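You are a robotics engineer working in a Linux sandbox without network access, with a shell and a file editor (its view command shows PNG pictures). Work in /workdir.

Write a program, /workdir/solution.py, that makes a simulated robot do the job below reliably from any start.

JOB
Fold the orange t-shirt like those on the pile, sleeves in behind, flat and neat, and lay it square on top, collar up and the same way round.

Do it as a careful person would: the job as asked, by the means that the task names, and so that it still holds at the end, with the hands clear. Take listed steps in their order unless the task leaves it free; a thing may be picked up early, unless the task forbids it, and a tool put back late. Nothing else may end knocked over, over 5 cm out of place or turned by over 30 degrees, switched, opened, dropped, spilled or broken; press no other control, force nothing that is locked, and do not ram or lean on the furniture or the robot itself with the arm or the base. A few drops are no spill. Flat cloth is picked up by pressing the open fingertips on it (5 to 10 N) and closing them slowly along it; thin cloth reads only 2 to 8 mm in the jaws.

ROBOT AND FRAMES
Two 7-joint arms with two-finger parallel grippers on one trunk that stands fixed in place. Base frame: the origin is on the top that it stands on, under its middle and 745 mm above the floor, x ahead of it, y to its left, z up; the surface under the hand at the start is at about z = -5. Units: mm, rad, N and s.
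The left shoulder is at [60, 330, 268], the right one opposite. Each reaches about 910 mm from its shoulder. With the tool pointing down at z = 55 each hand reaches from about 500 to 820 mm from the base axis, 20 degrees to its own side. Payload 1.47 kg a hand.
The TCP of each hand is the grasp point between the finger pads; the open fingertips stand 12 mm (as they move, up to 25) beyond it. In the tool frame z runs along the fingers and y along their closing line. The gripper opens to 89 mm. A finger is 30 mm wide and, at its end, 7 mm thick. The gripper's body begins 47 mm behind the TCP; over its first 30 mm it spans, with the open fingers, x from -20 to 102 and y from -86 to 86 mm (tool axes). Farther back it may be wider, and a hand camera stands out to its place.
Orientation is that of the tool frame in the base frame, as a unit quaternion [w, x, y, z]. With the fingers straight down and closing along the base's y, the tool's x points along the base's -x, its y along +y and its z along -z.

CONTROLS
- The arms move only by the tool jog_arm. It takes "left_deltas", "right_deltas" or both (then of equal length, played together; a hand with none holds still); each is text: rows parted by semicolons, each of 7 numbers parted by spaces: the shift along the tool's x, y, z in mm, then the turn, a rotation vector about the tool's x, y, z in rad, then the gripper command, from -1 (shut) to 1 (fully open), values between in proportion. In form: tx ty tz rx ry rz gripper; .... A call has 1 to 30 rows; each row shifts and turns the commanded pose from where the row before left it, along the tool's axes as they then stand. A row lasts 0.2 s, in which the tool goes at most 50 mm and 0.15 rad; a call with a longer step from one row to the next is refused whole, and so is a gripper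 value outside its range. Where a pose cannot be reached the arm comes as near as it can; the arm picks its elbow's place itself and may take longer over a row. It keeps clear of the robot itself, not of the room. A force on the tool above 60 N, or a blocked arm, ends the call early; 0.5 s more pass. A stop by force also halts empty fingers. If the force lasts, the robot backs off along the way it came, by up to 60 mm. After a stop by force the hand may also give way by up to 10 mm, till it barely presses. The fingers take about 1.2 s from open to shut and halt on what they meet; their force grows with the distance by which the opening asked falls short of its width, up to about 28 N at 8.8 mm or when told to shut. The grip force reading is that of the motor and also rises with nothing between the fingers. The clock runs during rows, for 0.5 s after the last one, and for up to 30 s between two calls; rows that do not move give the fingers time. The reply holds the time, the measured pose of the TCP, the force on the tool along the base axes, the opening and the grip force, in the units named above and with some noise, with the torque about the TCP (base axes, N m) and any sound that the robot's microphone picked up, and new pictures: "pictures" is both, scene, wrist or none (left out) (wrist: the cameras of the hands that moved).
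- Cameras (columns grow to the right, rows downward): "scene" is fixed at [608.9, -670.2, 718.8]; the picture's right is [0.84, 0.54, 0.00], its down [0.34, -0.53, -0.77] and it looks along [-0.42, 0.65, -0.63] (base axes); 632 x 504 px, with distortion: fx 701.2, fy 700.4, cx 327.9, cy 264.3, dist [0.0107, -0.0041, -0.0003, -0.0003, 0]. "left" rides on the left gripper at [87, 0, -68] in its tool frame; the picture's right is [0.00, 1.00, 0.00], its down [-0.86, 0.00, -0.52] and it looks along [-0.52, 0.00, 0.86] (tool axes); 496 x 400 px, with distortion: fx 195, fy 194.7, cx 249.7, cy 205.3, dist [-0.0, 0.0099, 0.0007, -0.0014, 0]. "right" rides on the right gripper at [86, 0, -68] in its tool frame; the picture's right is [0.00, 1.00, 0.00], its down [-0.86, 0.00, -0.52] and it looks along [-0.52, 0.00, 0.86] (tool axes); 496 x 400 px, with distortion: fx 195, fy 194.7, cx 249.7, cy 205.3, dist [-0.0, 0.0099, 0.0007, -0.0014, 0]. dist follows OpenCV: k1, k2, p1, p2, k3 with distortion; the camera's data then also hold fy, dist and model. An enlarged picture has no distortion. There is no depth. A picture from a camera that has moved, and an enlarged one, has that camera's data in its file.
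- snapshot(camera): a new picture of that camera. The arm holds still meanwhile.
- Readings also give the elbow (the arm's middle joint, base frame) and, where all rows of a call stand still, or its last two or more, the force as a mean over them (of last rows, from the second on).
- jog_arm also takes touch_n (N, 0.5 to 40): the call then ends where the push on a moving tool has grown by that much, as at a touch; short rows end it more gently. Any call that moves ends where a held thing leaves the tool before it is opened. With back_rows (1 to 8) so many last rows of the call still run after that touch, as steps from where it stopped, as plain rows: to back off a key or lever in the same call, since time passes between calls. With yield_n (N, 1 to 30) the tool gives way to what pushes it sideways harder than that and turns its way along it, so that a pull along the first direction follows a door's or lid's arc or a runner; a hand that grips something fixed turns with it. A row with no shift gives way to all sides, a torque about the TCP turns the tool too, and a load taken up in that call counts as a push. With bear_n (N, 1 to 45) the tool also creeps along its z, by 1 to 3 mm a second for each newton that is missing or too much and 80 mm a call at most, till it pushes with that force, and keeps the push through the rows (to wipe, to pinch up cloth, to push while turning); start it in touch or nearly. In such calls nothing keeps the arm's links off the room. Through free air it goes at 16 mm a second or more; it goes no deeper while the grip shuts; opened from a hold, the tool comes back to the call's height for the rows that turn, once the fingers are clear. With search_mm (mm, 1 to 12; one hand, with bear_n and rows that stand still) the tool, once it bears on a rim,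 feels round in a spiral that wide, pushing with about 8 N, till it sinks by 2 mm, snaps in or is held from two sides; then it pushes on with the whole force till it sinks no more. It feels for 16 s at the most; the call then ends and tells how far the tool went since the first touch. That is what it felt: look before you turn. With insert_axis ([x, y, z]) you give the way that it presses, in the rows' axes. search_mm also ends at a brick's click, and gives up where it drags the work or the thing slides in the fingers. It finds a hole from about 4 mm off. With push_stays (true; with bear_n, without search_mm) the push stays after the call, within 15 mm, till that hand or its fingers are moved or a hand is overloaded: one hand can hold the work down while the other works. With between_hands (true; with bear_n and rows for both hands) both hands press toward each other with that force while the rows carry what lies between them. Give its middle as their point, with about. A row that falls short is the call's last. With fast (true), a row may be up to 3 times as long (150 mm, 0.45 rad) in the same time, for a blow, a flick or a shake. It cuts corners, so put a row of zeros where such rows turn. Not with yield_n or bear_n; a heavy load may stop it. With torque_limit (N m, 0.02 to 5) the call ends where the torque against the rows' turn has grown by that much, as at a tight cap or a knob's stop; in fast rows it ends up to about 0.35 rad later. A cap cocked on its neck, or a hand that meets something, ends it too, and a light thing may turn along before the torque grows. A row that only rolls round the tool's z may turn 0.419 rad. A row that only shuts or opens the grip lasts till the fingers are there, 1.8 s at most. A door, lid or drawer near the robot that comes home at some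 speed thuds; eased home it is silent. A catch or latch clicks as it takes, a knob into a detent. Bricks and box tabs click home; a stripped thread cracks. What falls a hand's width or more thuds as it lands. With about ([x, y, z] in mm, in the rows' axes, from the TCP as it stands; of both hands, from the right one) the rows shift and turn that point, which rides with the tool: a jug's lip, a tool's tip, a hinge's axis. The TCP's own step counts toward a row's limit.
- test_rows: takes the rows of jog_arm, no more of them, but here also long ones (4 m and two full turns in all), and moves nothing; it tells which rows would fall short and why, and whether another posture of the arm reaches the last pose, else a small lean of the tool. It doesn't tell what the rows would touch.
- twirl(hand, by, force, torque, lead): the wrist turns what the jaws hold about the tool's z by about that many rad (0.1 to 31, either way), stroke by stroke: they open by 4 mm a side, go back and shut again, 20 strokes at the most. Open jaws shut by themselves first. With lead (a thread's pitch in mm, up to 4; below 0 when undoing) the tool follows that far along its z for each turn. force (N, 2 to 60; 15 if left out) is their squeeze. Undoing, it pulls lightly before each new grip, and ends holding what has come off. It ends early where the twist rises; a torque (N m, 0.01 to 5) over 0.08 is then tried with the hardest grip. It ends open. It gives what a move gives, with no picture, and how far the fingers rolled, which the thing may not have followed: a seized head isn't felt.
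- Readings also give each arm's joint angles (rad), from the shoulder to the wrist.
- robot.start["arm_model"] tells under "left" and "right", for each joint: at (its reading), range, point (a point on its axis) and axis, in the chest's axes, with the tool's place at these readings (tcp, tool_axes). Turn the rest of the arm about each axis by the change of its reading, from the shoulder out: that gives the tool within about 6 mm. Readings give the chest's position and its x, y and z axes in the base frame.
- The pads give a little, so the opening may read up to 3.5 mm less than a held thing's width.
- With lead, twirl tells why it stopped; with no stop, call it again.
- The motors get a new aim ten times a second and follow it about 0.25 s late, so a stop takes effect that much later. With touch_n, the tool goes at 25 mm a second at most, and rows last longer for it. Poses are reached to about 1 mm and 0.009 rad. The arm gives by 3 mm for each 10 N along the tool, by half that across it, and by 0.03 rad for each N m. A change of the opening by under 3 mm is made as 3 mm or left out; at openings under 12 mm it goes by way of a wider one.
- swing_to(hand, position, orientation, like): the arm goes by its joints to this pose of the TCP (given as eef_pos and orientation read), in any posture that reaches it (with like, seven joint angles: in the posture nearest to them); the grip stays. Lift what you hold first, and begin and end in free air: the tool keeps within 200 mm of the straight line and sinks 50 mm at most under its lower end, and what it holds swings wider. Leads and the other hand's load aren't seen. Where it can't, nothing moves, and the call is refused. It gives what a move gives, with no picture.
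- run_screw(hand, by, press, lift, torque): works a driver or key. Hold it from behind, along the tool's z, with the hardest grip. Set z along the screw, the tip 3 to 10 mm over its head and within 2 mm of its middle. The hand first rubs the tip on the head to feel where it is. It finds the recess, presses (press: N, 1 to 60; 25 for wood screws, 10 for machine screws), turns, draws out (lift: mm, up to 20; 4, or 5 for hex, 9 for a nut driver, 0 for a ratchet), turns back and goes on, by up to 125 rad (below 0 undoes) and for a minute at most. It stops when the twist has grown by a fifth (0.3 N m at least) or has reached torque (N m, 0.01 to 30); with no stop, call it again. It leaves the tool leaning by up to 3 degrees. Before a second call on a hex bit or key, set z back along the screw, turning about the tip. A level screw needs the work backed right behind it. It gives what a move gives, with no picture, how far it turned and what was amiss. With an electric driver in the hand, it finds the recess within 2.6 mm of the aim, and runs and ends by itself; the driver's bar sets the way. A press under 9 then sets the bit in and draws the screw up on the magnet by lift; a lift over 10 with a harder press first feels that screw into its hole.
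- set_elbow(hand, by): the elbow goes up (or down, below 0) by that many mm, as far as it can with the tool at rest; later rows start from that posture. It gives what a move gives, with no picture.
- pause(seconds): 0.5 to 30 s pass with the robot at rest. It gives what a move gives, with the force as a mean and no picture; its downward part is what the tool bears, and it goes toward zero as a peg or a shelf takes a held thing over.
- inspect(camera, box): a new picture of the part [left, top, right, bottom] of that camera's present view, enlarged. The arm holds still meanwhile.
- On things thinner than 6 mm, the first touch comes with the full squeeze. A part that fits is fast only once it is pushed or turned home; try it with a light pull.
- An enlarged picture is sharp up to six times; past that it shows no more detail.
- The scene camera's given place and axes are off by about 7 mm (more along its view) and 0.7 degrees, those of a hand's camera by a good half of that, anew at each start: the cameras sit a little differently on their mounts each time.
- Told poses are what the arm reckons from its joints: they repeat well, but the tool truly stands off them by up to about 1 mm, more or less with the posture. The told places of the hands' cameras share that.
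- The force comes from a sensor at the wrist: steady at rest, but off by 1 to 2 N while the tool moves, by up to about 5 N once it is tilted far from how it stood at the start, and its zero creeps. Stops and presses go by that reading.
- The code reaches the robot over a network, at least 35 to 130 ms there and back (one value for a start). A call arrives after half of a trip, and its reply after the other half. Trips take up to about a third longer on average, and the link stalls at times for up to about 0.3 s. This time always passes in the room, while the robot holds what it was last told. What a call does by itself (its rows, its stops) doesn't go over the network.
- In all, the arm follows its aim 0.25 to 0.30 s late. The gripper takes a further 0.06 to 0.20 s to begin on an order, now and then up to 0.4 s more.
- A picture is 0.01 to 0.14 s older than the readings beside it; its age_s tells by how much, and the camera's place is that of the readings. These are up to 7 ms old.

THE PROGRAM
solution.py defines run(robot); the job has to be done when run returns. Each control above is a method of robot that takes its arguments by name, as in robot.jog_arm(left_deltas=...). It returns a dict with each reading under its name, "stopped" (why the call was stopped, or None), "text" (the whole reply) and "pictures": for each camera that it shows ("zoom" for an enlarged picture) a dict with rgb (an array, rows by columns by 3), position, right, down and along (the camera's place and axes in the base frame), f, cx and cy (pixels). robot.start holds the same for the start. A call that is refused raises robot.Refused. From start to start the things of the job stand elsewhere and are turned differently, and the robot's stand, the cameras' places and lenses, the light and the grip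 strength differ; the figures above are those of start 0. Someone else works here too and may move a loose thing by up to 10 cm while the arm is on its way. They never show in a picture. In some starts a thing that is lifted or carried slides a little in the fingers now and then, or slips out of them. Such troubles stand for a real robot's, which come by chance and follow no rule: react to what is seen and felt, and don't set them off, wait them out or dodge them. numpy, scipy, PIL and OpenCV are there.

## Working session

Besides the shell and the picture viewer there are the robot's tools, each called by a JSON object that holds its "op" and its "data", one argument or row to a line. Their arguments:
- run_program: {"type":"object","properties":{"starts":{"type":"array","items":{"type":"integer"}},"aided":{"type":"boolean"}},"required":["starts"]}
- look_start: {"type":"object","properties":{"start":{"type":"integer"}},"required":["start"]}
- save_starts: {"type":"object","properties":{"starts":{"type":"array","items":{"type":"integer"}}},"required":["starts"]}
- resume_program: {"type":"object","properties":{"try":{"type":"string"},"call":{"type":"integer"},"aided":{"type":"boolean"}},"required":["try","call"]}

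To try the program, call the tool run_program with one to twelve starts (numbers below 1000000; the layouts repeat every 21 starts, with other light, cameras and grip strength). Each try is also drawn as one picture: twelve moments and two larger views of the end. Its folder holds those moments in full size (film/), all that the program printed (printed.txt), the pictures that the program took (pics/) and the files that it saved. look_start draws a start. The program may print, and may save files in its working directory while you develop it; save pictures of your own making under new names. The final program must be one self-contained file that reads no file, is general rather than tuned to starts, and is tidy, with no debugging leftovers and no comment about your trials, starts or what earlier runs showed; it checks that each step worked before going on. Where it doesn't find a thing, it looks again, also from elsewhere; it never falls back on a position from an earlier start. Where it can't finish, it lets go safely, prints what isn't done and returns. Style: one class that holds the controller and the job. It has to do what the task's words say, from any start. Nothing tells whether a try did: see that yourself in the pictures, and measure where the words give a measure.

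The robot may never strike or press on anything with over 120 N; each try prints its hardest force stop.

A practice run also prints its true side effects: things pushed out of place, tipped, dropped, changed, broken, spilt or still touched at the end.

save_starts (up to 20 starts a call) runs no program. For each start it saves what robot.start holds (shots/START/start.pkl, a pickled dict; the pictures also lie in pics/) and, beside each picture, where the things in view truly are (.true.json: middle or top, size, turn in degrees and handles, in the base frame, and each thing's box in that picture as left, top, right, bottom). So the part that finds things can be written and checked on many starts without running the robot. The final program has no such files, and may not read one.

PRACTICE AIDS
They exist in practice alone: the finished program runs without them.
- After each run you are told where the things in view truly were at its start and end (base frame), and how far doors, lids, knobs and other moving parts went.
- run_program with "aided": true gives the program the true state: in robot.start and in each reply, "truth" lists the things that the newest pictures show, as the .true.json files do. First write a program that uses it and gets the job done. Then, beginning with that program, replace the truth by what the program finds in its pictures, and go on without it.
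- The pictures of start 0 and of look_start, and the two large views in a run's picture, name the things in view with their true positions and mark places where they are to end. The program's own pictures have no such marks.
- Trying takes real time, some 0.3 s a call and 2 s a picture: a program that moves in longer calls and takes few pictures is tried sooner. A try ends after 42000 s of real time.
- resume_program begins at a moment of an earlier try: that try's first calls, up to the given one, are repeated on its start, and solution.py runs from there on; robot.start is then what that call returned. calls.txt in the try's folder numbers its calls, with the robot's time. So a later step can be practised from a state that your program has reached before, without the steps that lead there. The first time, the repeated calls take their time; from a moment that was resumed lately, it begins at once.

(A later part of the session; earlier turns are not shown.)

```bash
cd /workdir && cat src/d_see.py src/z_dev.py dev/exp.py
```

```text
    # ---------------------------------------------------------------- seeing

    def tint(self, shots, places, height):
        """How much warmer and greener than the table the shots, as (hand, picture), show places on average."""
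        points = at_height(places, self.table_z + height)
        seen = np.array([tints(picture, camera_of(picture, self.mount[hand]), points) - self.white[hand]
                         for hand, picture in shots])
        return np.nansum(seen, 0) / np.maximum(np.isfinite(seen).sum(0), 1)

    def warmth(self, shots, centre, half, height):
        """A map from above: its cells' places, and how warm in colour the things on the table are there."""
        places = centre + mesh(*[np.linspace(-half, half, 500)] * 2)
        return places, self.tint(shots, places, height)[..., 0] * (self.on_table(places) > 5)

    def on_table(self, places):
        return np.min(self.edges[:, 2] - places @ self.edges[:, :2].T, axis=-1, initial=1e3)

    def to_pile(self, places):
        if self.pile is None:
            return np.full(places.shape[:-1], np.inf)
        return outside_box(to_frame(self.pile, places), self.pile_half + 8)

    def to_stands(self, places):
        return np.min([norm(places) - 58, *(norm(places - at[:2]) - 68 for at in self.shoulder)], axis=0)

    def to_things(self, places):
        return np.minimum(self.to_stands(places), self.to_pile(places))

    def survey(self):
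        """Turns both hands high over the table to see all of it, and the walls. Returns the shots."""
        shots = []
        if self.reading is self.robot.start:
            shots += enumerate(self.lens)
        else:
            inward = self.random.uniform(0.1, 0.4)
            self.approach({hand: way(at[:2] + (300, -inward * at[1]), 450, -2.4, opening=89)[None]
                           for hand, at in enumerate(self.shoulder)})
        starts = list(self.state)
        for share in (0.8, 0.4, 0, -0.4):
            self.move({hand: [way(start, 450, share * np.copysign(np.pi, start[3]), opening=89)] * 2
                       for hand, start in enumerate(starts)}, pictures="wrist")
            shots += [(hand, self.reading["pictures"][NAMES[hand]]) for hand in HANDS]
        return shots

    def find_pile(self, shots):
        """Finds the pile's rough place. Returns its outline."""
        places, warmth = self.warmth(shots, np.array([200, 0]), 900, self.pile_height)
        outline = outline_of(places, warmth < -0.33)
        if outline is None:
            raise RuntimeError("no pile of folded shirts is in sight")
        self.pile, self.pile_half = fit_box(outline, 0)
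        return outline

    def read_room(self, shots):
        """Finds the cameras' colour casts, the pile's rough place, the table's edges and the walls."""
        ahead = at_height(mesh(np.arange(150, 450, 10.0), np.arange(-300, 300, 10.0)), self.table_z)
        for hand in HANDS:
            seen = [tints(picture, camera_of(picture), ahead) for taker, picture in shots if taker == hand]
            self.white[hand] = np.nanmedian(seen, axis=(0, 1, 2))
        pile = self.find_pile(shots)
        self.find_table(shots, np.vstack([pile + 15 * unit(pile - self.pile[:2])]
                                         + [shoulder[:2] + box((30, 30)) for shoulder in self.shoulder]))
        walls = []
        for side, edge in enumerate(self.edges):
            span = np.linspace(-self.edges[side - 1, 2], self.edges[side - 3, 2], 40)
            beyond = turned(mesh(edge[2] + np.arange(40, 140, 10), span), heading(edge))
            tint = self.tint(shots, beyond, 0)
            if np.mean(tint[..., 1] - tint[..., 0] / 2 > 0.07) > max(0.15, 3 * np.mean(tint[..., 0] > 0.2)):
                walls.append(edge + [0, 0, 15])
        self.walls = np.reshape(walls, (-1, 3))

    def find_table(self, shots, inner):
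        """Fits the table's edges, and with them how each camera sits on its mount, to the edges in the shots."""
        edges = [edges_of(picture) for _, picture in shots]

        def landed(mounts, which=0):
            return np.vstack([land(camera_of(picture, mounts[hand]), rays[which], self.table_z)
                              for (hand, picture), rays in zip(shots, edges)])

        def misses(guess):
            points = landed(guess[5:].reshape(2, 6))
            return (dot(points, toward(guess[0] + sides * QUARTER)) - guess[1 + sides]) / far

        told = np.zeros((2, 6))
        normals = heading(landed(told, 1) - landed(told)) - QUARTER
        eyes = np.repeat([picture["position"] for _, picture in shots], [len(rays[0]) for rays in edges], axis=0)
        far = np.maximum(norm(at_height(landed(told), self.table_z) - eyes) / 500, 1) ** 1.5
        guess = np.r_[rectangle_around(landed(told), normals, inner), told.ravel()]
        sides = np.round((normals - guess[0]) / QUARTER).astype(int) % 4
        kept = (np.abs(misses(guess)) < 18) & (np.abs(wrap(normals - guess[0], 0, QUARTER)) < 0.12)
        doubt = np.r_[0.1, [30] * 4, [3] * 12]
        fit = least_squares(lambda trial: np.r_[0.6 * np.arcsinh(misses(trial)[kept] / 2), (trial - guess) / doubt],
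                            guess, max_nfev=12).x
        self.edges = np.c_[toward(fit[0] + QUARTER * np.arange(4)), fit[1:5]]
        self.mount = fit[5:].reshape(2, 6)

    def viewpoint(self, places):
        """The hand and the waypoint from which its camera sees some places best from above."""
        centre = (places.min(0) + places.max(0)) / 2
        shifts = np.arange(-240, 241, 60)
        grid = mesh(shifts, shifts, (330, 400, 470), np.arange(-4, 5) * np.pi / 6, (0, 0.15, 0.3)).reshape(-1, 5)
        ways = opened(np.c_[grid[:, :4], grid[:, 4:] * toward(grid[:, 3]), np.zeros((len(grid), 2))], 89)
        axes = tool_axes(ways)
        ways[:, :2] += centre - (axes @ CAMERA)[:, :2]
        rays = (at_height(places, 0.0) - (ways[:, :3] + axes @ CAMERA)[:, None]) @ axes @ CAMERA_AXES.T
        sight = np.minimum(in_view(pixels_of(self.lens[0], rays)).min(1), 10) - 0.06 * norm(grid[:, :2])
        ways, sight = ways[np.argsort(-sight)[:900]], -np.sort(-sight)[:900]
        found = []
        for hand in HANDS:
            merit = (sight - cramp(self.sweep(hand, ways[None])[1][0] - 15) - 400 * norm(self.lean(hand, ways) - ways)
                     - 1.5 * np.abs(ways[:, 3] - self.state[hand][3]) + 0.01 * ways[:, 2]
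                     - 0.01 * norm(ways[:, :2] - self.shoulder[hand, :2]))
            found.append((merit.max(), hand, ways[merit.argmax()]))
        return max(found)[1:]

    def look(self, places, height=4.0, margin=50.0):
        """Takes an enlarged picture of some places from above and returns it as a map of warmth."""
        centre = (places.min(0) + places.max(0)) / 2
        places = places[np.argmax(places @ toward(np.arange(16) * np.pi / 8).T, axis=0)]
        hand, waypoint = self.viewpoint(places)
        self.approach({hand: waypoint[None]})
        position, axes = self.read_pose(hand)
        around = at_height(places + margin * unit(places - centre), self.table_z)
        pixels = pixels_of(self.lens[hand], ((around - position) @ axes - CAMERA - TIP * UP) @ CAMERA_AXES.T)
        part = np.clip([pixels.min(0), pixels.max(0)], 0, (495, 325)).astype(int).ravel().tolist()
        picture = self.robot.inspect(camera=NAMES[hand], box=part)["pictures"]["zoom"]
        return self.warmth([(hand, picture)], centre, np.abs(around[:, :2] - centre).max() + 30, height)



import pickle, os, sys, time, glob, traceback, json
class Tap:
    """counts and logs calls"""
    def __init__(s, robot):
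        s.r = robot; s.start = robot.start; s.Refused = robot.Refused; s.n = 0; s.last = robot.start; s.t0 = time.time()
        s.out = open("log.txt", "w")
    def log(s, m): print(f"#{s.n} [{time.time()-s.t0:.0f}s t={s.last.get('t')}] {m}", file=s.out, flush=True)
    def __getattr__(s, name):
        def call(**kw):
            who = "<".join(f.name for f in traceback.extract_stack()[-2:-9:-1] if f.name not in ("command", "logged", "attempt"))[:40]
            s.n += 1
            try: r = getattr(s.r, name)(**kw)
            except s.Refused as e: s.log(f"REFUSED {name} {e}"); raise
            s.last = r
            if "left_joint angles" in r:
                f = lambda v: " ".join(f"{x:.0f}" for x in v)
                sh = [x[x.find("("):] for x in r["text"].split("\n") if "out of reach" in x]
                s.log(f"  {who} {'STOP '+r['stopped'] if r['stopped'] else ''} " + " | ".join(f"{f(r[h+'_eef_pos'])} o={r[h+'_opening']} F={f(r[h+'_contact_force'])} q={' '.join(f'{x:.1f}' for x in r[h+'_joint angles'])}" for h in NAMES) + (f" SHORT {sh}" if sh else ""))
            return r
        return call
def tstr(r):
    for t in r.get("truth", []):
        if t["name"].startswith("orange"):
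            return f"own={np.array(t['own_corners']).astype(int).tolist()} neck={np.array(t['neck']).astype(int).tolist()} open={t['lies_open']} top={t['top_z']}"
class Dev(ShirtFolder):
    k = 0
    def look(s, places, height=4.0, *a, **kw):
        out = super().look(places, height, *a, **kw); r = s.robot.last
        name = next(f.name for f in traceback.extract_stack()[-2::-1] if f.name not in ("see_shirt", "look"))
        s.k += 1; hand = min(HANDS, key=lambda h: norm(s.read_pose(h)[0] - r["pictures"]["zoom"]["position"]))
        pickle.dump(dict(pic=r["pictures"]["zoom"], truth=r.get("truth"), hand=hand, places=places, height=height, n=s.robot.n, t=r.get("t"),
                         state={k: v for k, v in s.__dict__.items() if k not in ("robot", "lens")}), open(f"{s.k:02d}_{name}.pkl", "wb"))
        s.robot.log(f"LOOK {s.k:02d}_{name} z={s.table_z:.1f} {tstr(r)}")
        return out
    def reach_for(s, plan):
        s.robot.log(f"HOLD room={plan[1]:.0f} cost={plan[0]:.0f} " + " ".join(f"{h}:{np.round(v[0,:2]).tolist()} yaw={v[0,3]:.1f} tilt={norm(v[0,4:6]):.2f},{norm(v[-1,4:6]):.2f} j3={v[0,7]:.1f}" for h, v in plan[2].items()))
        return super().reach_for(plan)
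    def site(s, *a):
        t0 = time.time(); out = super().site(*a); s.lastsite = out[1]
        s.robot.log(f"SITE {sys._getframe(1).f_code.co_name} cost={out[0]:.0f} {out[1].round(2)} {time.time()-t0:.0f}s"); return out
    def find_landing(s):
        out = super().find_landing(); s.robot.log(f"LANDING {out}"); return out
    def swing(s, hand, w):
        t = s.robot.last.get("t"); ok = super().swing(hand, w); d = np.abs(s.read(hand, "joint angles") - s.posture(hand, w)).max()
        if ok and d > 0.1: s.robot.log(f"POSTURE off by {d:.2f} wanted {s.posture(hand, w).round(1)}")
        return ok
    def command(s, control, **kw):
        try: super().command(control, **kw)
        finally:
            B = [s.body(h, s.read(h, "joint angles"), s.state[h][6]) for h in HANDS]; r = [B[0][1], B[1][1], room_between(B[0][0], B[1][0])]
            if min(r) < 0: s.robot.log(f"TIGHT {np.round(r)}")
    def lies_as(s, folds):
        shape = s.shape(folds); ok = super().lies_as(folds); body = shape[np.abs(shape[:, 1]) < HEM[1] + 3]
        frame = fit_points(body, s.shirt, s.frame + np.r_[centroid(s.shirt) - to_base(s.frame, centroid(shape)), 0])
        s.robot.log(f"LIES {folds} {ok} miss={-depth_in(s.shirt, to_base(frame, body)).min():.0f} sur={-depth_in(shape, to_frame(frame, s.shirt)).min():.0f} up={s.face_up} {frame.round(2)}")
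        return ok
    def attempt(s, step, *a):
        def logged(*a):
            try: step(*a)
            except RuntimeError as e: s.robot.log(f"TROUBLE {step.__name__}: {e}"); raise
        logged.__name__ = step.__name__
        if time.time() - s.robot.t0 > LIMIT: raise TimeoutError("dev limit")
        return super().attempt(logged, *a)
LIMIT = 4200
def run(robot):
    tap = Tap(robot); n = int(os.getcwd().split("start")[-1])
    try:
        if robot.start["t"] == 0: s = Exp(tap); s.vary(n); s.do_job()
        else:
            d = pickle.load(open(glob.glob(f"/workdir/runs/{RESUME[n]}*.pkl")[0], "rb"))
            s = Exp.__new__(Exp); s.__dict__.update(d["state"]); s.robot = tap; tap.n = d["n"]
            s.lens = [pickle.load(open("/workdir/shots/0/start.pkl", "rb"))["pictures"][h] for h in NAMES]
            s.resumed(n)
    except Exception as e:
        tap.log("FAILED " + traceback.format_exc()); print("failed:", repr(e)[:150])
RESUME = {}; ROUNDS = 1
class Exp(Dev):
    def vary(s, n):
        if n % 21 in (16, 1, 3, 18, 8, 14): P.update(bite=27, end=-15)
```

```bash
cd /workdir && cat src/e_job.py
```

```text
    def see_shirt(self, places, height=4.0):
        """Looks where the shirt should be, and on until all of it shows. Returns the last map."""
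        for _ in range(4):
            cells, warmth = self.look(places, height)
            outline = outline_of(cells, warmth > 0.45)
            if outline is None:
                outline = self.find_shirt(self.survey())
            elif depth_in(cv2.convexHull(places.astype(np.float32)), outline[::5]).min() > -35:
                break
            places = outline + 20 * unit(outline - centroid(outline))
        else:
            raise RuntimeError("the orange shirt does not come into full view")
        inside = depth_in(outline[::4], cells[::4, ::4].reshape(-1, 2)) > 6
        self.shirt = outline
        self.face_up = np.mean(warmth[::4, ::4].ravel()[inside] < 0.2) * area(outline) > 300
        return cells, warmth

    def find_shirt(self, shots):
        places, warmth = self.warmth(shots, np.array([200, 0]), 900, 10)
        outline = outline_of(places, warmth > 0.4)
        if outline is None:
            raise RuntimeError("no orange shirt is in sight")
        return outline

    def see_pile(self):
        """Measures the pile's top shirt. Its frame heads toward the collar: the curved end, away from the emblem."""
        for _ in range(4):
            places, warmth = self.look(to_base(self.pile, box(self.pile_half + 25)), self.pile_height - 10)
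            outline = outline_of(places, warmth < -0.3)
            if outline is None:
                self.find_pile(self.survey())
                continue
            pile, half = fit_box(outline, 0)
            shifted = norm(pile[:2] - self.pile[:2])
            pile, half = fit_box(outline, pile[2] + QUARTER * np.argmax(half))
            points, cells = to_frame(pile, outline), to_frame(pile, places)
            ends = points[np.abs(points[:, 1]) < 0.7 * half[1], 0]
            emblem = cells[(outside_box(cells, half) < -20) & (warmth > -0.15), 0]
            collar_ahead = np.ptp(ends[ends > 0]) - np.ptp(ends[ends < 0]) > np.mean([0, *emblem])
            self.pile, self.pile_half = pile + (0, 0, 0 if collar_ahead else np.pi), half + 3
            self.pile_shape = to_frame(self.pile, outline)
            if shifted < 30:
                self.landing = self.find_landing()
                return
        raise RuntimeError("the pile does not come into full view")

    # ---------------------------------------------------------------- planning

    def site_costs(self, frames, footprint, pairs, wanted):
        """What frames cost by their heading, by how a footprint lies in them, and roughly by the hands' reach."""
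        middle, frames = centroid(footprint), frames[:, None]
        cost = (5 * np.abs(wrap(frames[..., 2] - wanted)) + 0.02 * norm(to_base(frames, middle) - (380, 0)))[:, 0]
        for share, weight in ((1, 0.08), (0.8, 0.4), (0.5, 1.2)):
            ring = to_base(frames, along_outline(middle + share * (footprint - middle), 45))
            cost += (weight * cramp(self.on_table(ring) / 2 + 12) + 0.3 * cramp(self.to_things(ring))).sum(1)
        for pair in pairs:
            spots = to_base(frames, pair)
            reaches = norm(spots - self.shoulder[:, None, None, :2])
            left, right = cramp(np.minimum((reaches - 170) / 2, (820 - reaches) / 4))
            to_walls = np.min(self.walls[:, 2] - spots @ self.walls[:, :2].T, axis=2, initial=1e3)
            cost += np.minimum(left + right[:, ::-1], right + left[:, ::-1])[:, 0] / 2
            cost += cramp(np.minimum(to_walls - 60, norm(spots) - 85)).sum(1) / 2
        return cost

    def site(self, footprint, pairs, tests, wanted, known=()):
        """The cost and the frame of the place where a footprint lies freely and the arms have room for their jobs.

        The footprint and the pairs of places that the hands must reach together are given in that frame, which
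        should head as wanted. Each test tells what one of the jobs costs in each of several frames.
        """
        frames = mesh(np.arange(0, 700, 30.0), np.arange(-540, 541, 30.0), np.arange(32) * np.pi / 16).reshape(-1, 3)
        found = [(np.inf, None)]
        for count, spacing in ((30, 90), (90, 60), (40, 25), (40, 18), (30, 12), (30, 8), (30, 5)):
            if spacing < 50:
                leaders = np.repeat([frame for _, frame in found[:spacing // 3]], 30, axis=0)
                frames = leaders + self.random.normal(0, spacing, leaders.shape) * (1.3, 1.3, 0.006)
            rough, spots = self.site_costs(frames, footprint, pairs, wanted), to_base(frames[:, None], np.vstack(pairs))
            batch, known, best = list(known), (), found[0][0]
            rough[rough > best - 5] = np.inf
            if spacing < 50:
                rough += self.random.uniform(0, 60, len(rough))
            while len(batch) < count and np.isfinite(rough).any():
                batch.append(frames[rough.argmin()])
                rough[norm(spots - spots[rough.argmin()]).max(1) < spacing] = np.inf
            frames, batch = frames[rough < 400], np.reshape(batch, (-1, 3))
            cost = self.site_costs(batch, footprint, pairs, wanted)
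            for test in tests:
                if len(batch):
                    cost += test(batch)
                    cost, batch = cost[cost < best + 120], batch[cost < best + 120]
            found = sorted([*found, *zip(cost, batch)], key=lambda option: option[0])
        return found[0]

    def shape(self, folds):
        """The outline that the shirt should have after so many folds, in the frame of its hem."""
        half = self.pile_half[1] + 1
        if folds == 3:
            return along_outline(box((LENGTH / 4, half)) + (LENGTH / 4 - 20, 0), 4)
        outline = along_outline(SHIRT, 4)
        for side in (1, -1)[:folds]:
            outline = along_outline(outline[side * outline[:, 1] < half], 4)
        return outline

    def next_fold(self, folds, outline, frame):
        """The job that makes the next fold in a shirt that has some outline in the frame of its hem."""
        if folds == 2:
            return placed(frame, fold_down(outline))
        places, overhang = to_base(frame, outline), -self.on_table(to_base(frame, SLEEVE * (1, SIDES[folds])))
        places -= np.maximum(places @ self.edges[:, :2].T - self.edges[:, 2] + 14, 0) @ self.edges[:, :2]
        return placed(frame, fold_side(to_frame(frame, places), SIDES[folds] * (self.pile_half[1] - 1), overhang))

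    def trial(self, job, leeway):
        """The test for a site that plans a job, which is given as a function of the frame."""
        return lambda frames: [plan[0] for plan in self.assign([job(frame) for frame in frames], leeway)]

    def folding_site(self, arrival, known=()):
        """The cost and the frame of the best place to fold the shirt; arrival gives the job that lays it in a frame."""
        def overhang(frames):
            return 2 * cramp(self.on_table(to_base(frames[:, None], [SLEEVE, SLEEVE * (1, -1)])) + 65).sum(1)

        def departure(frames):
            packets = np.c_[to_base(frames, centroid(self.shape(3))), frames[:, 2] + np.pi]
            return np.minimum([plan[0] for plan in self.carries(packets, along_outline(box(self.pile_half), 10))], 120)

        folds = [self.trial(partial(self.next_fold, count, self.shape(count)), 0.8) for count in range(3)]
        pairs = [CORNERS, CORNERS + (LENGTH + 50, 0), np.array([HEM, SLEEVE]), np.array([HEM, SLEEVE]) * (1, -1)]
        return self.site(SHIRT * (1.05, 1), pairs, [overhang, self.trial(arrival, 1.0), *folds, departure], self.pile[2] + np.pi, known)

    def staging_site(self, footprint, pair, arrival, onward, known=()):
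        """The cost and the frame of the best place to lay the shirt face up, to be turned over onto the onward site."""
        tests = [arrival, self.trial(lambda frame: hang_by_hem(frame, to_base(frame, CORNERS), onward, True), 0.7)]
        return self.site(footprint, [CORNERS, pair], tests, onward[2] + np.pi, known)

    def floor(self, frame):
        """The height on which the folded shirt lies in a frame."""
        return (self.pile_height + 2) * self.on_pile(frame[:2])

    def find_landing(self):
        """How far from the pile's middle, toward its collar and to its side, both hands can set a shirt down."""
        edges = sides_of(along_outline(box(self.pile_half), 10))
        offsets = mesh((0, 12), np.arange(-75, 76, 15)).reshape(-1, 2)
        faults, found = np.abs(offsets) @ (3, 0.4) + 50 * (offsets[:, 1] != 0), [(np.inf, None)]
        for fault, offset in sorted(zip(faults, offsets.tolist())):
            if fault < min(found)[0]:
                job = placed(self.pile, set_down(edges, self.floor(self.pile), *offset))
                found.append((fault + self.assign([job], 3, 0.05)[0][0], offset))
        return min(found)[1]

    def carries(self, packets, outline, bias=0.0):
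        """For each of some frames, the plan to carry a folded shirt of some outline from there onto the pile.

        The shirt goes round the arms' stands, and turns by the angle that is nearest to a bias.
        """
        edges, top, jobs = sides_of(outline), self.floor(self.pile), []
        for packet in packets:
            goal = np.r_[self.pile[:2], wrap(self.pile[2], packet[2] + bias)]
            jobs.append(carry(placed(packet, pick_up(edges, self.floor(packet), top + 96)),
                              placed(goal, set_down(edges, top, *self.landing))))
            aloft = jobs[-1][len(SCOOP) + 1:][:4]
            off = aloft[..., :2].mean(1, keepdims=True) - self.shoulder[:, :2]
            beyond = np.sqrt(np.maximum(330 ** 2 - off[..., 1] ** 2, 120 ** 2)) - off[..., 0]
            aloft[..., 0] += beyond.max(1, initial=0, keepdims=True)
        return self.assign(jobs, np.clip(np.arange(len(jobs[0])) * 0.6 - 2.4, 0.3, 3), 0.05)

    def best_carry(self, packet, outline):
        return min((self.carries([packet], outline, bias)[0] for bias in (1, -1) * 2), key=lambda plan: plan[0])

    def best_drag(self, packet, outline):
        """The plan and the goal of a drag: to the pile's middle if on it, else to where both hands get at the shirt."""
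        angles = np.array([np.pi, QUARTER, -QUARTER])
        if self.on_pile(packet[:2]):
            edge = edge_of(outline, angles[np.argmax(toward(angles) @ to_frame(packet, self.pile[:2]))])
            goal = np.r_[self.pile[:2], wrap(self.pile[2], packet[2])]
            return self.assign([drag(edge, packet, goal, self.floor(goal))], 0.3)[0], goal
        jobs, goals, costs = [], [], []
        for angle, length, turn in itertools.product(angles, (60, 120, 180, 240), (0, -0.3, 0.3)):
            edge = edge_of(outline, angle)
            shift = length * toward(angle + turn / 2) + turned(edge[:2], turn) - edge[:2]
            goals.append(np.r_[to_base(packet, shift), packet[2] + turn])
            jobs.append(drag(edge, packet, goals[-1], 0))
            swept = to_base(np.linspace(packet, goals[-1], 4)[1:, None], outline[::10])
            room = min(self.to_things(swept).min() + 15, self.on_table(swept).min() + 25)
            costs.append(3 * cramp(room) + 0.05 * length + 25 * (angle != np.pi) + 6000 * abs(turn) / length)
        plans = self.assign(jobs, 0.3)
        best = np.argmin([cost + plan[0] + onward[0] for cost, plan, onward in zip(costs, plans, self.carries(goals, outline))])
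        return plans[best], goals[best]

    # ---------------------------------------------------------------- handling cloth

    def on_pile(self, place):
        return self.to_pile(place) < -10

    def reach_for(self, plan):
        """Brings the hands over the places where a plan begins. Returns their tracks."""
        _, room, tracks = plan
        if room < -8:
            raise RuntimeError("the arms have no room for the next step")
        self.approach(tracks)
        self.under_way = tracks
        return tracks

    def take_hold(self, job, leeway):
        """Pinches the cloth where a job begins. Returns the rest of each hand's track."""
        job[:3, :, 2] += self.pile_height * self.on_pile(job[0, :, :2])
        tracks = self.reach_for(self.assign([job], leeway)[0])
        empty = list(tracks)
        for wider in (0, 12, 26):
            spots = {hand: tracks[hand][1] + way((0, 0), 0, 0, opening=wider) for hand in empty}
            self.move({hand: [raised(spot, spot[2] + 25), spot] for hand, spot in spots.items()}, step=30)
            self.move({hand: shutting(spot, tracks[hand][2, :2]) for hand, spot in spots.items()}, bear_n=7)
            empty = [hand for hand in tracks if not self.holds(hand)]
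            if not empty:
                return {hand: track[2:] for hand, track in tracks.items()}
            self.move({hand: [opened(self.state[hand], 26)] for hand in empty})
        raise RuntimeError("the fingers did not catch the cloth")

    def holds(self, hand):
        return 1.4 < self.read(hand, "opening") < 18

    def let_go(self):
        """Lays what the hands hold back by the way that they came, opens them and lifts them clear."""
        def try_move(tracks):
            try:
                self.move(tracks)
            except RuntimeError as trouble:
                print(f"While letting go: {trouble}.")

        if any(self.holds(hand) for hand in self.under_way):
            ways = {hand: subdivide(track[2:], 4) for hand, track in self.under_way.items()}
            nearest = np.argmin(sum(norm(ways[hand][:, :3] - self.state[hand][:3]) for hand in ways))
            try_move({hand: opened(ways[hand][max(nearest - 1, 0)::-1], self.state[hand][6]) for hand in ways})
        self.under_way = {}
        try_move({hand: [opened(state, max(state[6], 40))] for hand, state in enumerate(self.state)})
        try_move({hand: [raised(state, HOVER + self.pile_height)] for hand, state in enumerate(self.state)})

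    def attempt(self, step, *arguments):
        """Runs a step, and lets go safely if it fails. Tells whether it went through."""
        try:
            step(*arguments)
            return True
        except RuntimeError as trouble:
            print(f"Trouble in {step.__name__}: {trouble}.")
            self.let_go()
            return False

    # ---------------------------------------------------------------- the job

    def get_ready(self):
        """Finds the table, the pile and the shirt, and feels the heights of the first two."""
        shots = self.survey()
        self.read_room(shots)
        self.shirt = self.find_shirt(shots)
        places = mesh(np.arange(200, 600, 25.0), np.arange(-400, 401, 25.0)).reshape(-1, 2)
        free = np.min([self.on_table(places), self.to_things(places), -depth_in(self.shirt, places)], axis=0)
        level = self.touch(places[np.argmax(np.minimum(free, 130) - 0.1 * norm(places - (400, 0)))], 60, -25)
        self.table_z += level
        self.state = [self.read_state(hand) for hand in HANDS]
        self.read_room(shots)
        self.pile_height = self.touch(self.pile[:2], 90, 10)
        self.see_pile()

    def lies_as(self, folds):
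        """Whether the shirt, as last seen, lies as it should after so many folds. If so, its frame is kept."""
        shape = self.shape(folds)
        body = shape[np.abs(shape[:, 1]) < HEM[1] + 3]
        guess = self.frame + np.r_[centroid(self.shirt) - to_base(self.frame, centroid(shape)), 0]
        frame = fit_points(body, self.shirt, guess)
        missing = -depth_in(self.shirt, to_base(frame, body)).min()
        surplus = -depth_in(shape, to_frame(frame, self.shirt[::2])).min()
        if missing > (32 if folds else 28) or surplus > 25 or self.face_up != (folds == 3):
            return False
        self.frame = frame
        return True

    def trail_out(self, site):
        """Draws the heap out by its most jutting tip. Returns its two ends, the one that was held first."""
        middle = centroid(self.shirt)
        tip = self.shirt[np.argmax(norm(self.shirt - middle))]
        inward = heading(middle - tip)
        spot, ends = tip + 12 * toward(inward), np.array([(440, 0), (10, 0)])
        tests = [self.trial(lambda frame: hang_by_ends(to_base(frame, ends), site), 2.0),
                 self.trial(partial(trail, spot, inward), 2.5)]
        footprint = np.array([(-20, 0), (40, 100), (300, 70), (480, 0), (300, -70), (40, -100)])
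        _, lane = self.site(footprint, [ends], tests, site[2] + QUARTER)
        self.move(self.take_hold(trail(spot, inward, lane), 2.5))
        self.see_shirt(to_base(lane, box((250, 140)) + (230, 0)))
        held = outermost(self.shirt, toward(lane[2]))
        return [held, self.shirt[np.argmax(norm(self.shirt - held))]]

    def free_hem(self, onward):
        """Hangs the shirt by two tips, and by others in turn, till they are the sleeves and the hem falls free."""
        tips, footprint = np.array([(320, 225), (320, -225)]), np.array([(0, 180), (300, 200), (300, -200), (0, -180)])
        arrival = self.trial(lambda frame: hang_by_ends(to_base(frame, tips), frame), 2.0)
        _, site = self.staging_site(footprint, tips, arrival, onward)
        self.frame, ends = site, self.trail_out(site)
        for exchanged in (1, 0, 1, 0):
            spots = np.array([end + 10 * unit(self.shirt[norm(self.shirt - end) < 40].mean(0) - end) for end in ends])
            arrival = self.trial(partial(hang_by_ends, spots), 2.5)
            if arrival([site])[0] > 20:
                self.frame = site = self.staging_site(footprint, tips, arrival, onward, [site])[1]
            self.move(self.take_hold(hang_by_ends(spots, site), 2.5))
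            self.see_shirt(to_base(site, [(-10, 200), (360, 260), (360, -260), (-10, -200)]))
            if find_hem(self.shirt, site[2]):
                self.face_up = True
                return
            ends = [outermost(self.shirt, toward(site[2] + 1.1 * side)) for side in (1, -1)]
            ends[exchanged] = outermost(self.shirt, -toward(site[2]))
        raise RuntimeError("the hem does not come free")

    def turn_over(self, hem, onward, onward_cost):
        """Lifts the shirt by its hem, shakes the sleeves down and lays it out: face down if it can, else face up."""
        cost, flip = np.inf, True
        if self.face_up:
            cost, site = self.folding_site(partial(hang_by_hem, *hem, flip=True), [onward])
        if cost > onward_cost + 50:
            arrival = self.trial(partial(hang_by_hem, *hem, flip=not self.face_up), 1.0)
            detour, stage = self.staging_site(SHIRT, CORNERS + (LENGTH + 50, 0), arrival, onward)
            if cost > onward_cost + detour + 20:
                site, flip = stage, not self.face_up
        tracks = self.take_hold(hang_by_hem(*hem, site, flip), 1.0)
        self.frame = site
        self.move({hand: track[:-7] for hand, track in tracks.items()})
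        self.move({hand: [track[-8] - way((0, 0), 70, 0), track[-8]] * 3 for hand, track in tracks.items()},
                  step=130, turn=0.38, fast=True)
        self.move({hand: track[-7:] for hand, track in tracks.items()})
        self.see_shirt(to_base(site, SHIRT))

    def spread(self):
        """Brings the shirt to lie flat on its face."""
        cost, onward = self.folding_site(lay_by_hem)
        self.see_shirt(self.shirt, 8)
        failures = 0
        for _ in range(8):
            hem = self.frame is not None and failures < 2 and find_hem(self.shirt, self.frame[2])
            if self.attempt(self.turn_over, hem, onward, cost) if hem else self.attempt(self.free_hem, onward):
                failures = 0
                if hem and self.lies_as(0):
                    return
            else:
                failures += 1
                self.see_shirt(self.shirt, 8)
        raise RuntimeError("the shirt does not come to lie flat on its face")

    def fold_once(self, folds):
        self.move(self.take_hold(self.next_fold(folds, to_frame(self.frame, self.shirt), self.frame), 0.8), step=35)

    def fold(self):
        """Folds both sides in, and then the collar half over the hem half."""
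        folds = 0
        for _ in range(6):
            self.attempt(self.fold_once, folds)
            self.see_shirt(to_base(self.frame, self.shape(folds + 1)), (8, 8, 14)[folds])
            if self.lies_as(folds + 1):
                folds += 1
            elif not self.lies_as(folds):
                break
            if folds == 3:
                return
        raise RuntimeError("a fold did not come out neatly")

    def packet(self):
        """The frame of the folded shirt, heading toward its collar."""
        return fit_box(self.shirt, self.frame[2] + np.pi)[0]

    def shift(self, plan):
        """Scoops the folded shirt up and moves it as planned. A hand that leans far keeps its lower finger clear."""
        tracks = self.reach_for(plan)
        for hand, track in tracks.items():
            track[:, 2] += (track[:, 6] / 2 + 6) * np.maximum(np.sin(norm(self.lean(hand, track)[:, 4:6])) - 0.41, 0)
        self.move({hand: [*subdivide(track[1:4], 4), track[4]] for hand, track in tracks.items()})
        if not all(map(self.holds, tracks)):
            raise RuntimeError("the fingers did not catch the folded shirt")
        self.move({hand: track[5:] for hand, track in tracks.items()}, step=32)

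    def stack(self):
        """Lays the folded shirt on the pile, and shifts it there till it lies square."""
        self.see_pile()
        for _ in range(5):
            packet, outline = self.packet(), to_frame(self.packet(), self.shirt)
            plan, goal = self.best_carry(packet, outline), self.pile
            if plan[1] < 0:
                plan, goal = self.best_drag(packet, outline)
            if self.attempt(self.shift, plan):
                self.frame[2] = goal[2] + np.pi
            cells, warmth = self.see_shirt(to_base(goal, box(self.pile_half + 10)), self.floor(goal) + 10)
            rim = outline_of(cells, (warmth > 0.45) | (warmth < -0.3))
            bare = to_frame(self.pile, rim[depth_in(self.shirt, rim) < -8])
            if self.floor(centroid(self.shirt)) != self.floor(goal):
                self.see_shirt(self.shirt, self.floor(centroid(self.shirt)) + 10)
            elif self.floor(goal) and len(bare) > 30:
                back = fit_points(bare, self.pile_shape, np.zeros(3))
                self.pile = np.r_[to_base(self.pile, to_frame(back, np.zeros(2))), self.pile[2] - back[2]]
            if not self.lies_as(3):
                raise RuntimeError("the folded shirt came undone")
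            points = to_frame(self.pile, self.shirt)
            overhang = np.r_[points.max(0) - self.pile_shape.max(0), self.pile_shape.min(0) - points.min(0)]
            if -18 < overhang.min() and overhang.max() < 15:
                return
        raise RuntimeError("the folded shirt does not come to lie square on the pile")

    def fold_and_stack(self):
        self.spread()
        self.fold()
        self.stack()

    def do_job(self):
        if not any(self.attempt(self.get_ready) for _ in range(3)):
            print("Not done: the shirt and the pile could not both be found, so nothing is folded.")
        elif not any(self.attempt(self.fold_and_stack) for _ in range(ROUNDS)):
            print("Not done: the orange shirt does not lie neatly folded on the pile.")
        else:
            print("Done: the orange shirt lies folded on the pile.")
```

```bash
cd /workdir && cp -r src old/src_068 && ls dev && for f in dev/ed.py dev/fin.py dev/fd.py dev/plan.py dev/dr.sh dev/build.sh; do echo "=== $f"; cat $f; done
```

```text
__pycache__
balls.py
base.py
build.sh
coll.py
core.py
dr.sh
dry.py
ed.py
exp.py
exp024.py
exp040.py
exp052.py
exp054.py
exp055.py
exp060.py
exp066.py
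fd.py
fin.py
fitballs.py
lib.py
m.png
m2.png
mock.py
mont.py
nullfit.py
own.py
pics.py
pile.py
pileseq.py
pk.py
pl.sh
plan.py
probe.py
pv.py
res.py
rows.py
show.py
slv.py
surv.py
two.py
two2.py
two3.py
view.py
why.py
=== dev/ed.py
def sub(f,a,b):
    f='/workdir/'+f;s=open(f).read();assert a in s,a;open(f,'w').write(s.replace(a,b))
def span(f,a,b,new):
    f='/workdir/'+f;s=open(f).read();i=s.index(a);j=s.index(b,i+1) if b else len(s);open(f,'w').write(s[:i]+new+s[j:])
=== dev/fin.py
"""final views in the pile's measured frame"""
import sys;sys.path.insert(0,'/workdir/dev')
from show import *
def fin(f,size=400):
    d,s=load(f);fr=s.pile
    im,px,d,s=top(f,size,170,fr[2],fr[:2],55)
    cv2.polylines(im,[px(to_base(fr,box(s.pile_half)))],True,(255,255,255),1)
    for t in d['truth'] or []:
        if t['name'].startswith('orange'):
            cv2.putText(im,f"th {t['top_z']-s.table_z-42:.0f} mid {t['centre'][2]-s.table_z-42:.0f}",(130,size-8),0,.5,(0,0,0),1)
            for p in px(np.array(t['corners'])[:,:2]): cv2.circle(im,tuple(map(int,p)),3,(0,255,255),-1)
    return im
if __name__=='__main__':
    F=files(sys.argv[1]);mont([fin(f) for f in F]+[cv2.resize(cv2.imread(g),(400,320)) for g in sys.argv[2:]],'/workdir/dev/m.png',5,labels=[f.split('/')[-2][:4]+label(f) for f in F]+[g[5:] for g in sys.argv[2:]])
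=== dev/fd.py
"""flat, strip and packet in the strip's frame, with the hands' points"""
import sys;sys.path.insert(0,'/workdir/dev')
from show import *
R=[[],[],[]]
for f in files(sys.argv[1]):
    d,s=load(f);fr=s.frame;A=sorted(glob.glob(f.rsplit('/',1)[0]+'/*.pkl'));k=A.index(f)
    for row,g,c,h in((0,A[max(k-3,0)],215,4),(1,A[k-1],215,8),(2,f,100,16)):
        im,px,_,_=top(g,480,250,fr[2]+np.pi,to_base(fr,(215,0)),h)
        if row:
            for t in s.under_way.values():
                for p in px(t[[2,-5],:2]): cv2.circle(im,tuple(map(int,p)),3,(255,0,0),-1)
        if row==2: cv2.polylines(im,[px(s.shirt)],True,(255,255,255),1);im=im[:270]
        im=np.ascontiguousarray(im[:,110:370] if row else cv2.resize(im,(260,260),interpolation=cv2.INTER_AREA));cv2.putText(im,label(g),(2,14),0,.45,(0,255,255),1);R[row].append(im)
cv2.imwrite('/workdir/dev/m.png',np.vstack([np.hstack(r) for r in R]))
=== dev/plan.py
import sys,os;os.environ['OMP_NUM_THREADS']=os.environ['OPENBLAS_NUM_THREADS']='1';sys.path.insert(0,'/workdir/dev')
from lib import *
SRC="".join(open(f).read() for f in sorted(glob.glob('/workdir/src/[a-y]_*.py')))
for ab in os.environ.get('SUB','').split('||'):
    if ab: a,b=ab.split('=>');assert a in SRC,a;SRC=SRC.replace(a,b)
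exec(SRC)
exec(open('/workdir/dev/why.py').read())
ROOMS=pickle.load(open('/workdir/runs/rooms.pkl','rb'))
def room(i):
    s=ShirtFolder(R0(pickle.load(open(f'/workdir/shots/{i%21}/start.pkl','rb'))));s.random=np.random.default_rng(i);i%=21
    for k in('edges','walls','heap'): setattr(s,k,ROOMS[i][k])
    s.pile=np.r_[BLUE[i][:2],np.radians(BLUE[i][3]+90)];s.pile_half=np.array([111,93.]);return s
def canvas(s):
    im=np.full((280,400,3),255,np.uint8)
    def px(p): p=np.asarray(p);return np.c_[(800-p[:,1])/4,(880-p[:,0])/4].astype(np.int32)
    P=mesh(880-4*np.arange(280.),800-4*np.arange(400.));im[np.minimum(s.on_table(P),s.to_things(P))<0]=190
    im[(s.walls[:,2]-P@s.walls[:,:2].T).min(-1)<0]=(90,140,90)
    def draw(p,c,closed=True): cv2.polylines(im,[px(p)],closed,c,1,cv2.LINE_AA)
    draw(to_base(s.pile,[(0,0),(110,0)]),(255,0,0))
    return im,draw
def one(i):
    s=room(i);t0=time.time();s.landing=s.find_landing();t2=time.time()
    c,F=s.folding_site(lay_by_hem);t1=time.time();im,draw=canvas(s)
    s.frame=F;s.shirt=to_base(F,s.shape(3));pk=s.packet();o=to_frame(pk,s.shirt)
    best=lambda pk:s.best_carry(pk,o)
    P=[s.assign([lay_by_hem(F)])[0]]+[s.assign([s.next_fold(k,s.shape(k),F)],.8)[0] for k in range(3)]+[best(pk)]
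    if P[-1][1]<0: p,g=s.best_drag(pk,o);P+=[p,best(g)];draw(to_base(g,o),(200,0,200))
    draw(to_base(F,SHIRT),(0,120,255))
    for h,t in P[-1][2].items(): draw(t,((0,160,0),(0,0,200))[h],False)
    print(i,F.round(1),s.landing,f'cost {c:.0f} cpu {t2-t0:.0f} {t1-t2:.0f} clear {s.to_things(to_base(F,along_outline(SHIRT,10))).min():.0f} over {-s.on_table(to_base(F,SHIRT)).min():.0f}',*[f'{p[1]:.0f}/{p[0]:.0f}' for p in P],*[f'\n     {k} '+why(s,p[2]) for k,p in enumerate(P) if p[1]<3],flush=True)
    return im
if __name__=='__main__':
  import multiprocessing as mp
  L=list(map(int,sys.argv[1:])) or range(20)
  mont(mp.Pool(2).map(one,L,1),'/workdir/dev/m.png',5,labels=list(map(str,L)))
=== dev/dr.sh
cd /workdir; dev/build.sh; python3 dev/dry.py $@ 2>&1 | grep -v "^Done" | uniq | cut -c1-220 | tail -60; cd /tmp/mock; for i in ${@:-$(seq 0 19)}; do grep -H "WHY.*=" start$i/log.txt | sed 's/.log.txt.*WHY//' | head -4; done
=== dev/build.sh
#!/bin/bash
cd /workdir; cat src/[a-y]_*.py src/z_dev.py dev/exp.py > solution.py; python3 -m py_compile solution.py; rm -rf __pycache__
```

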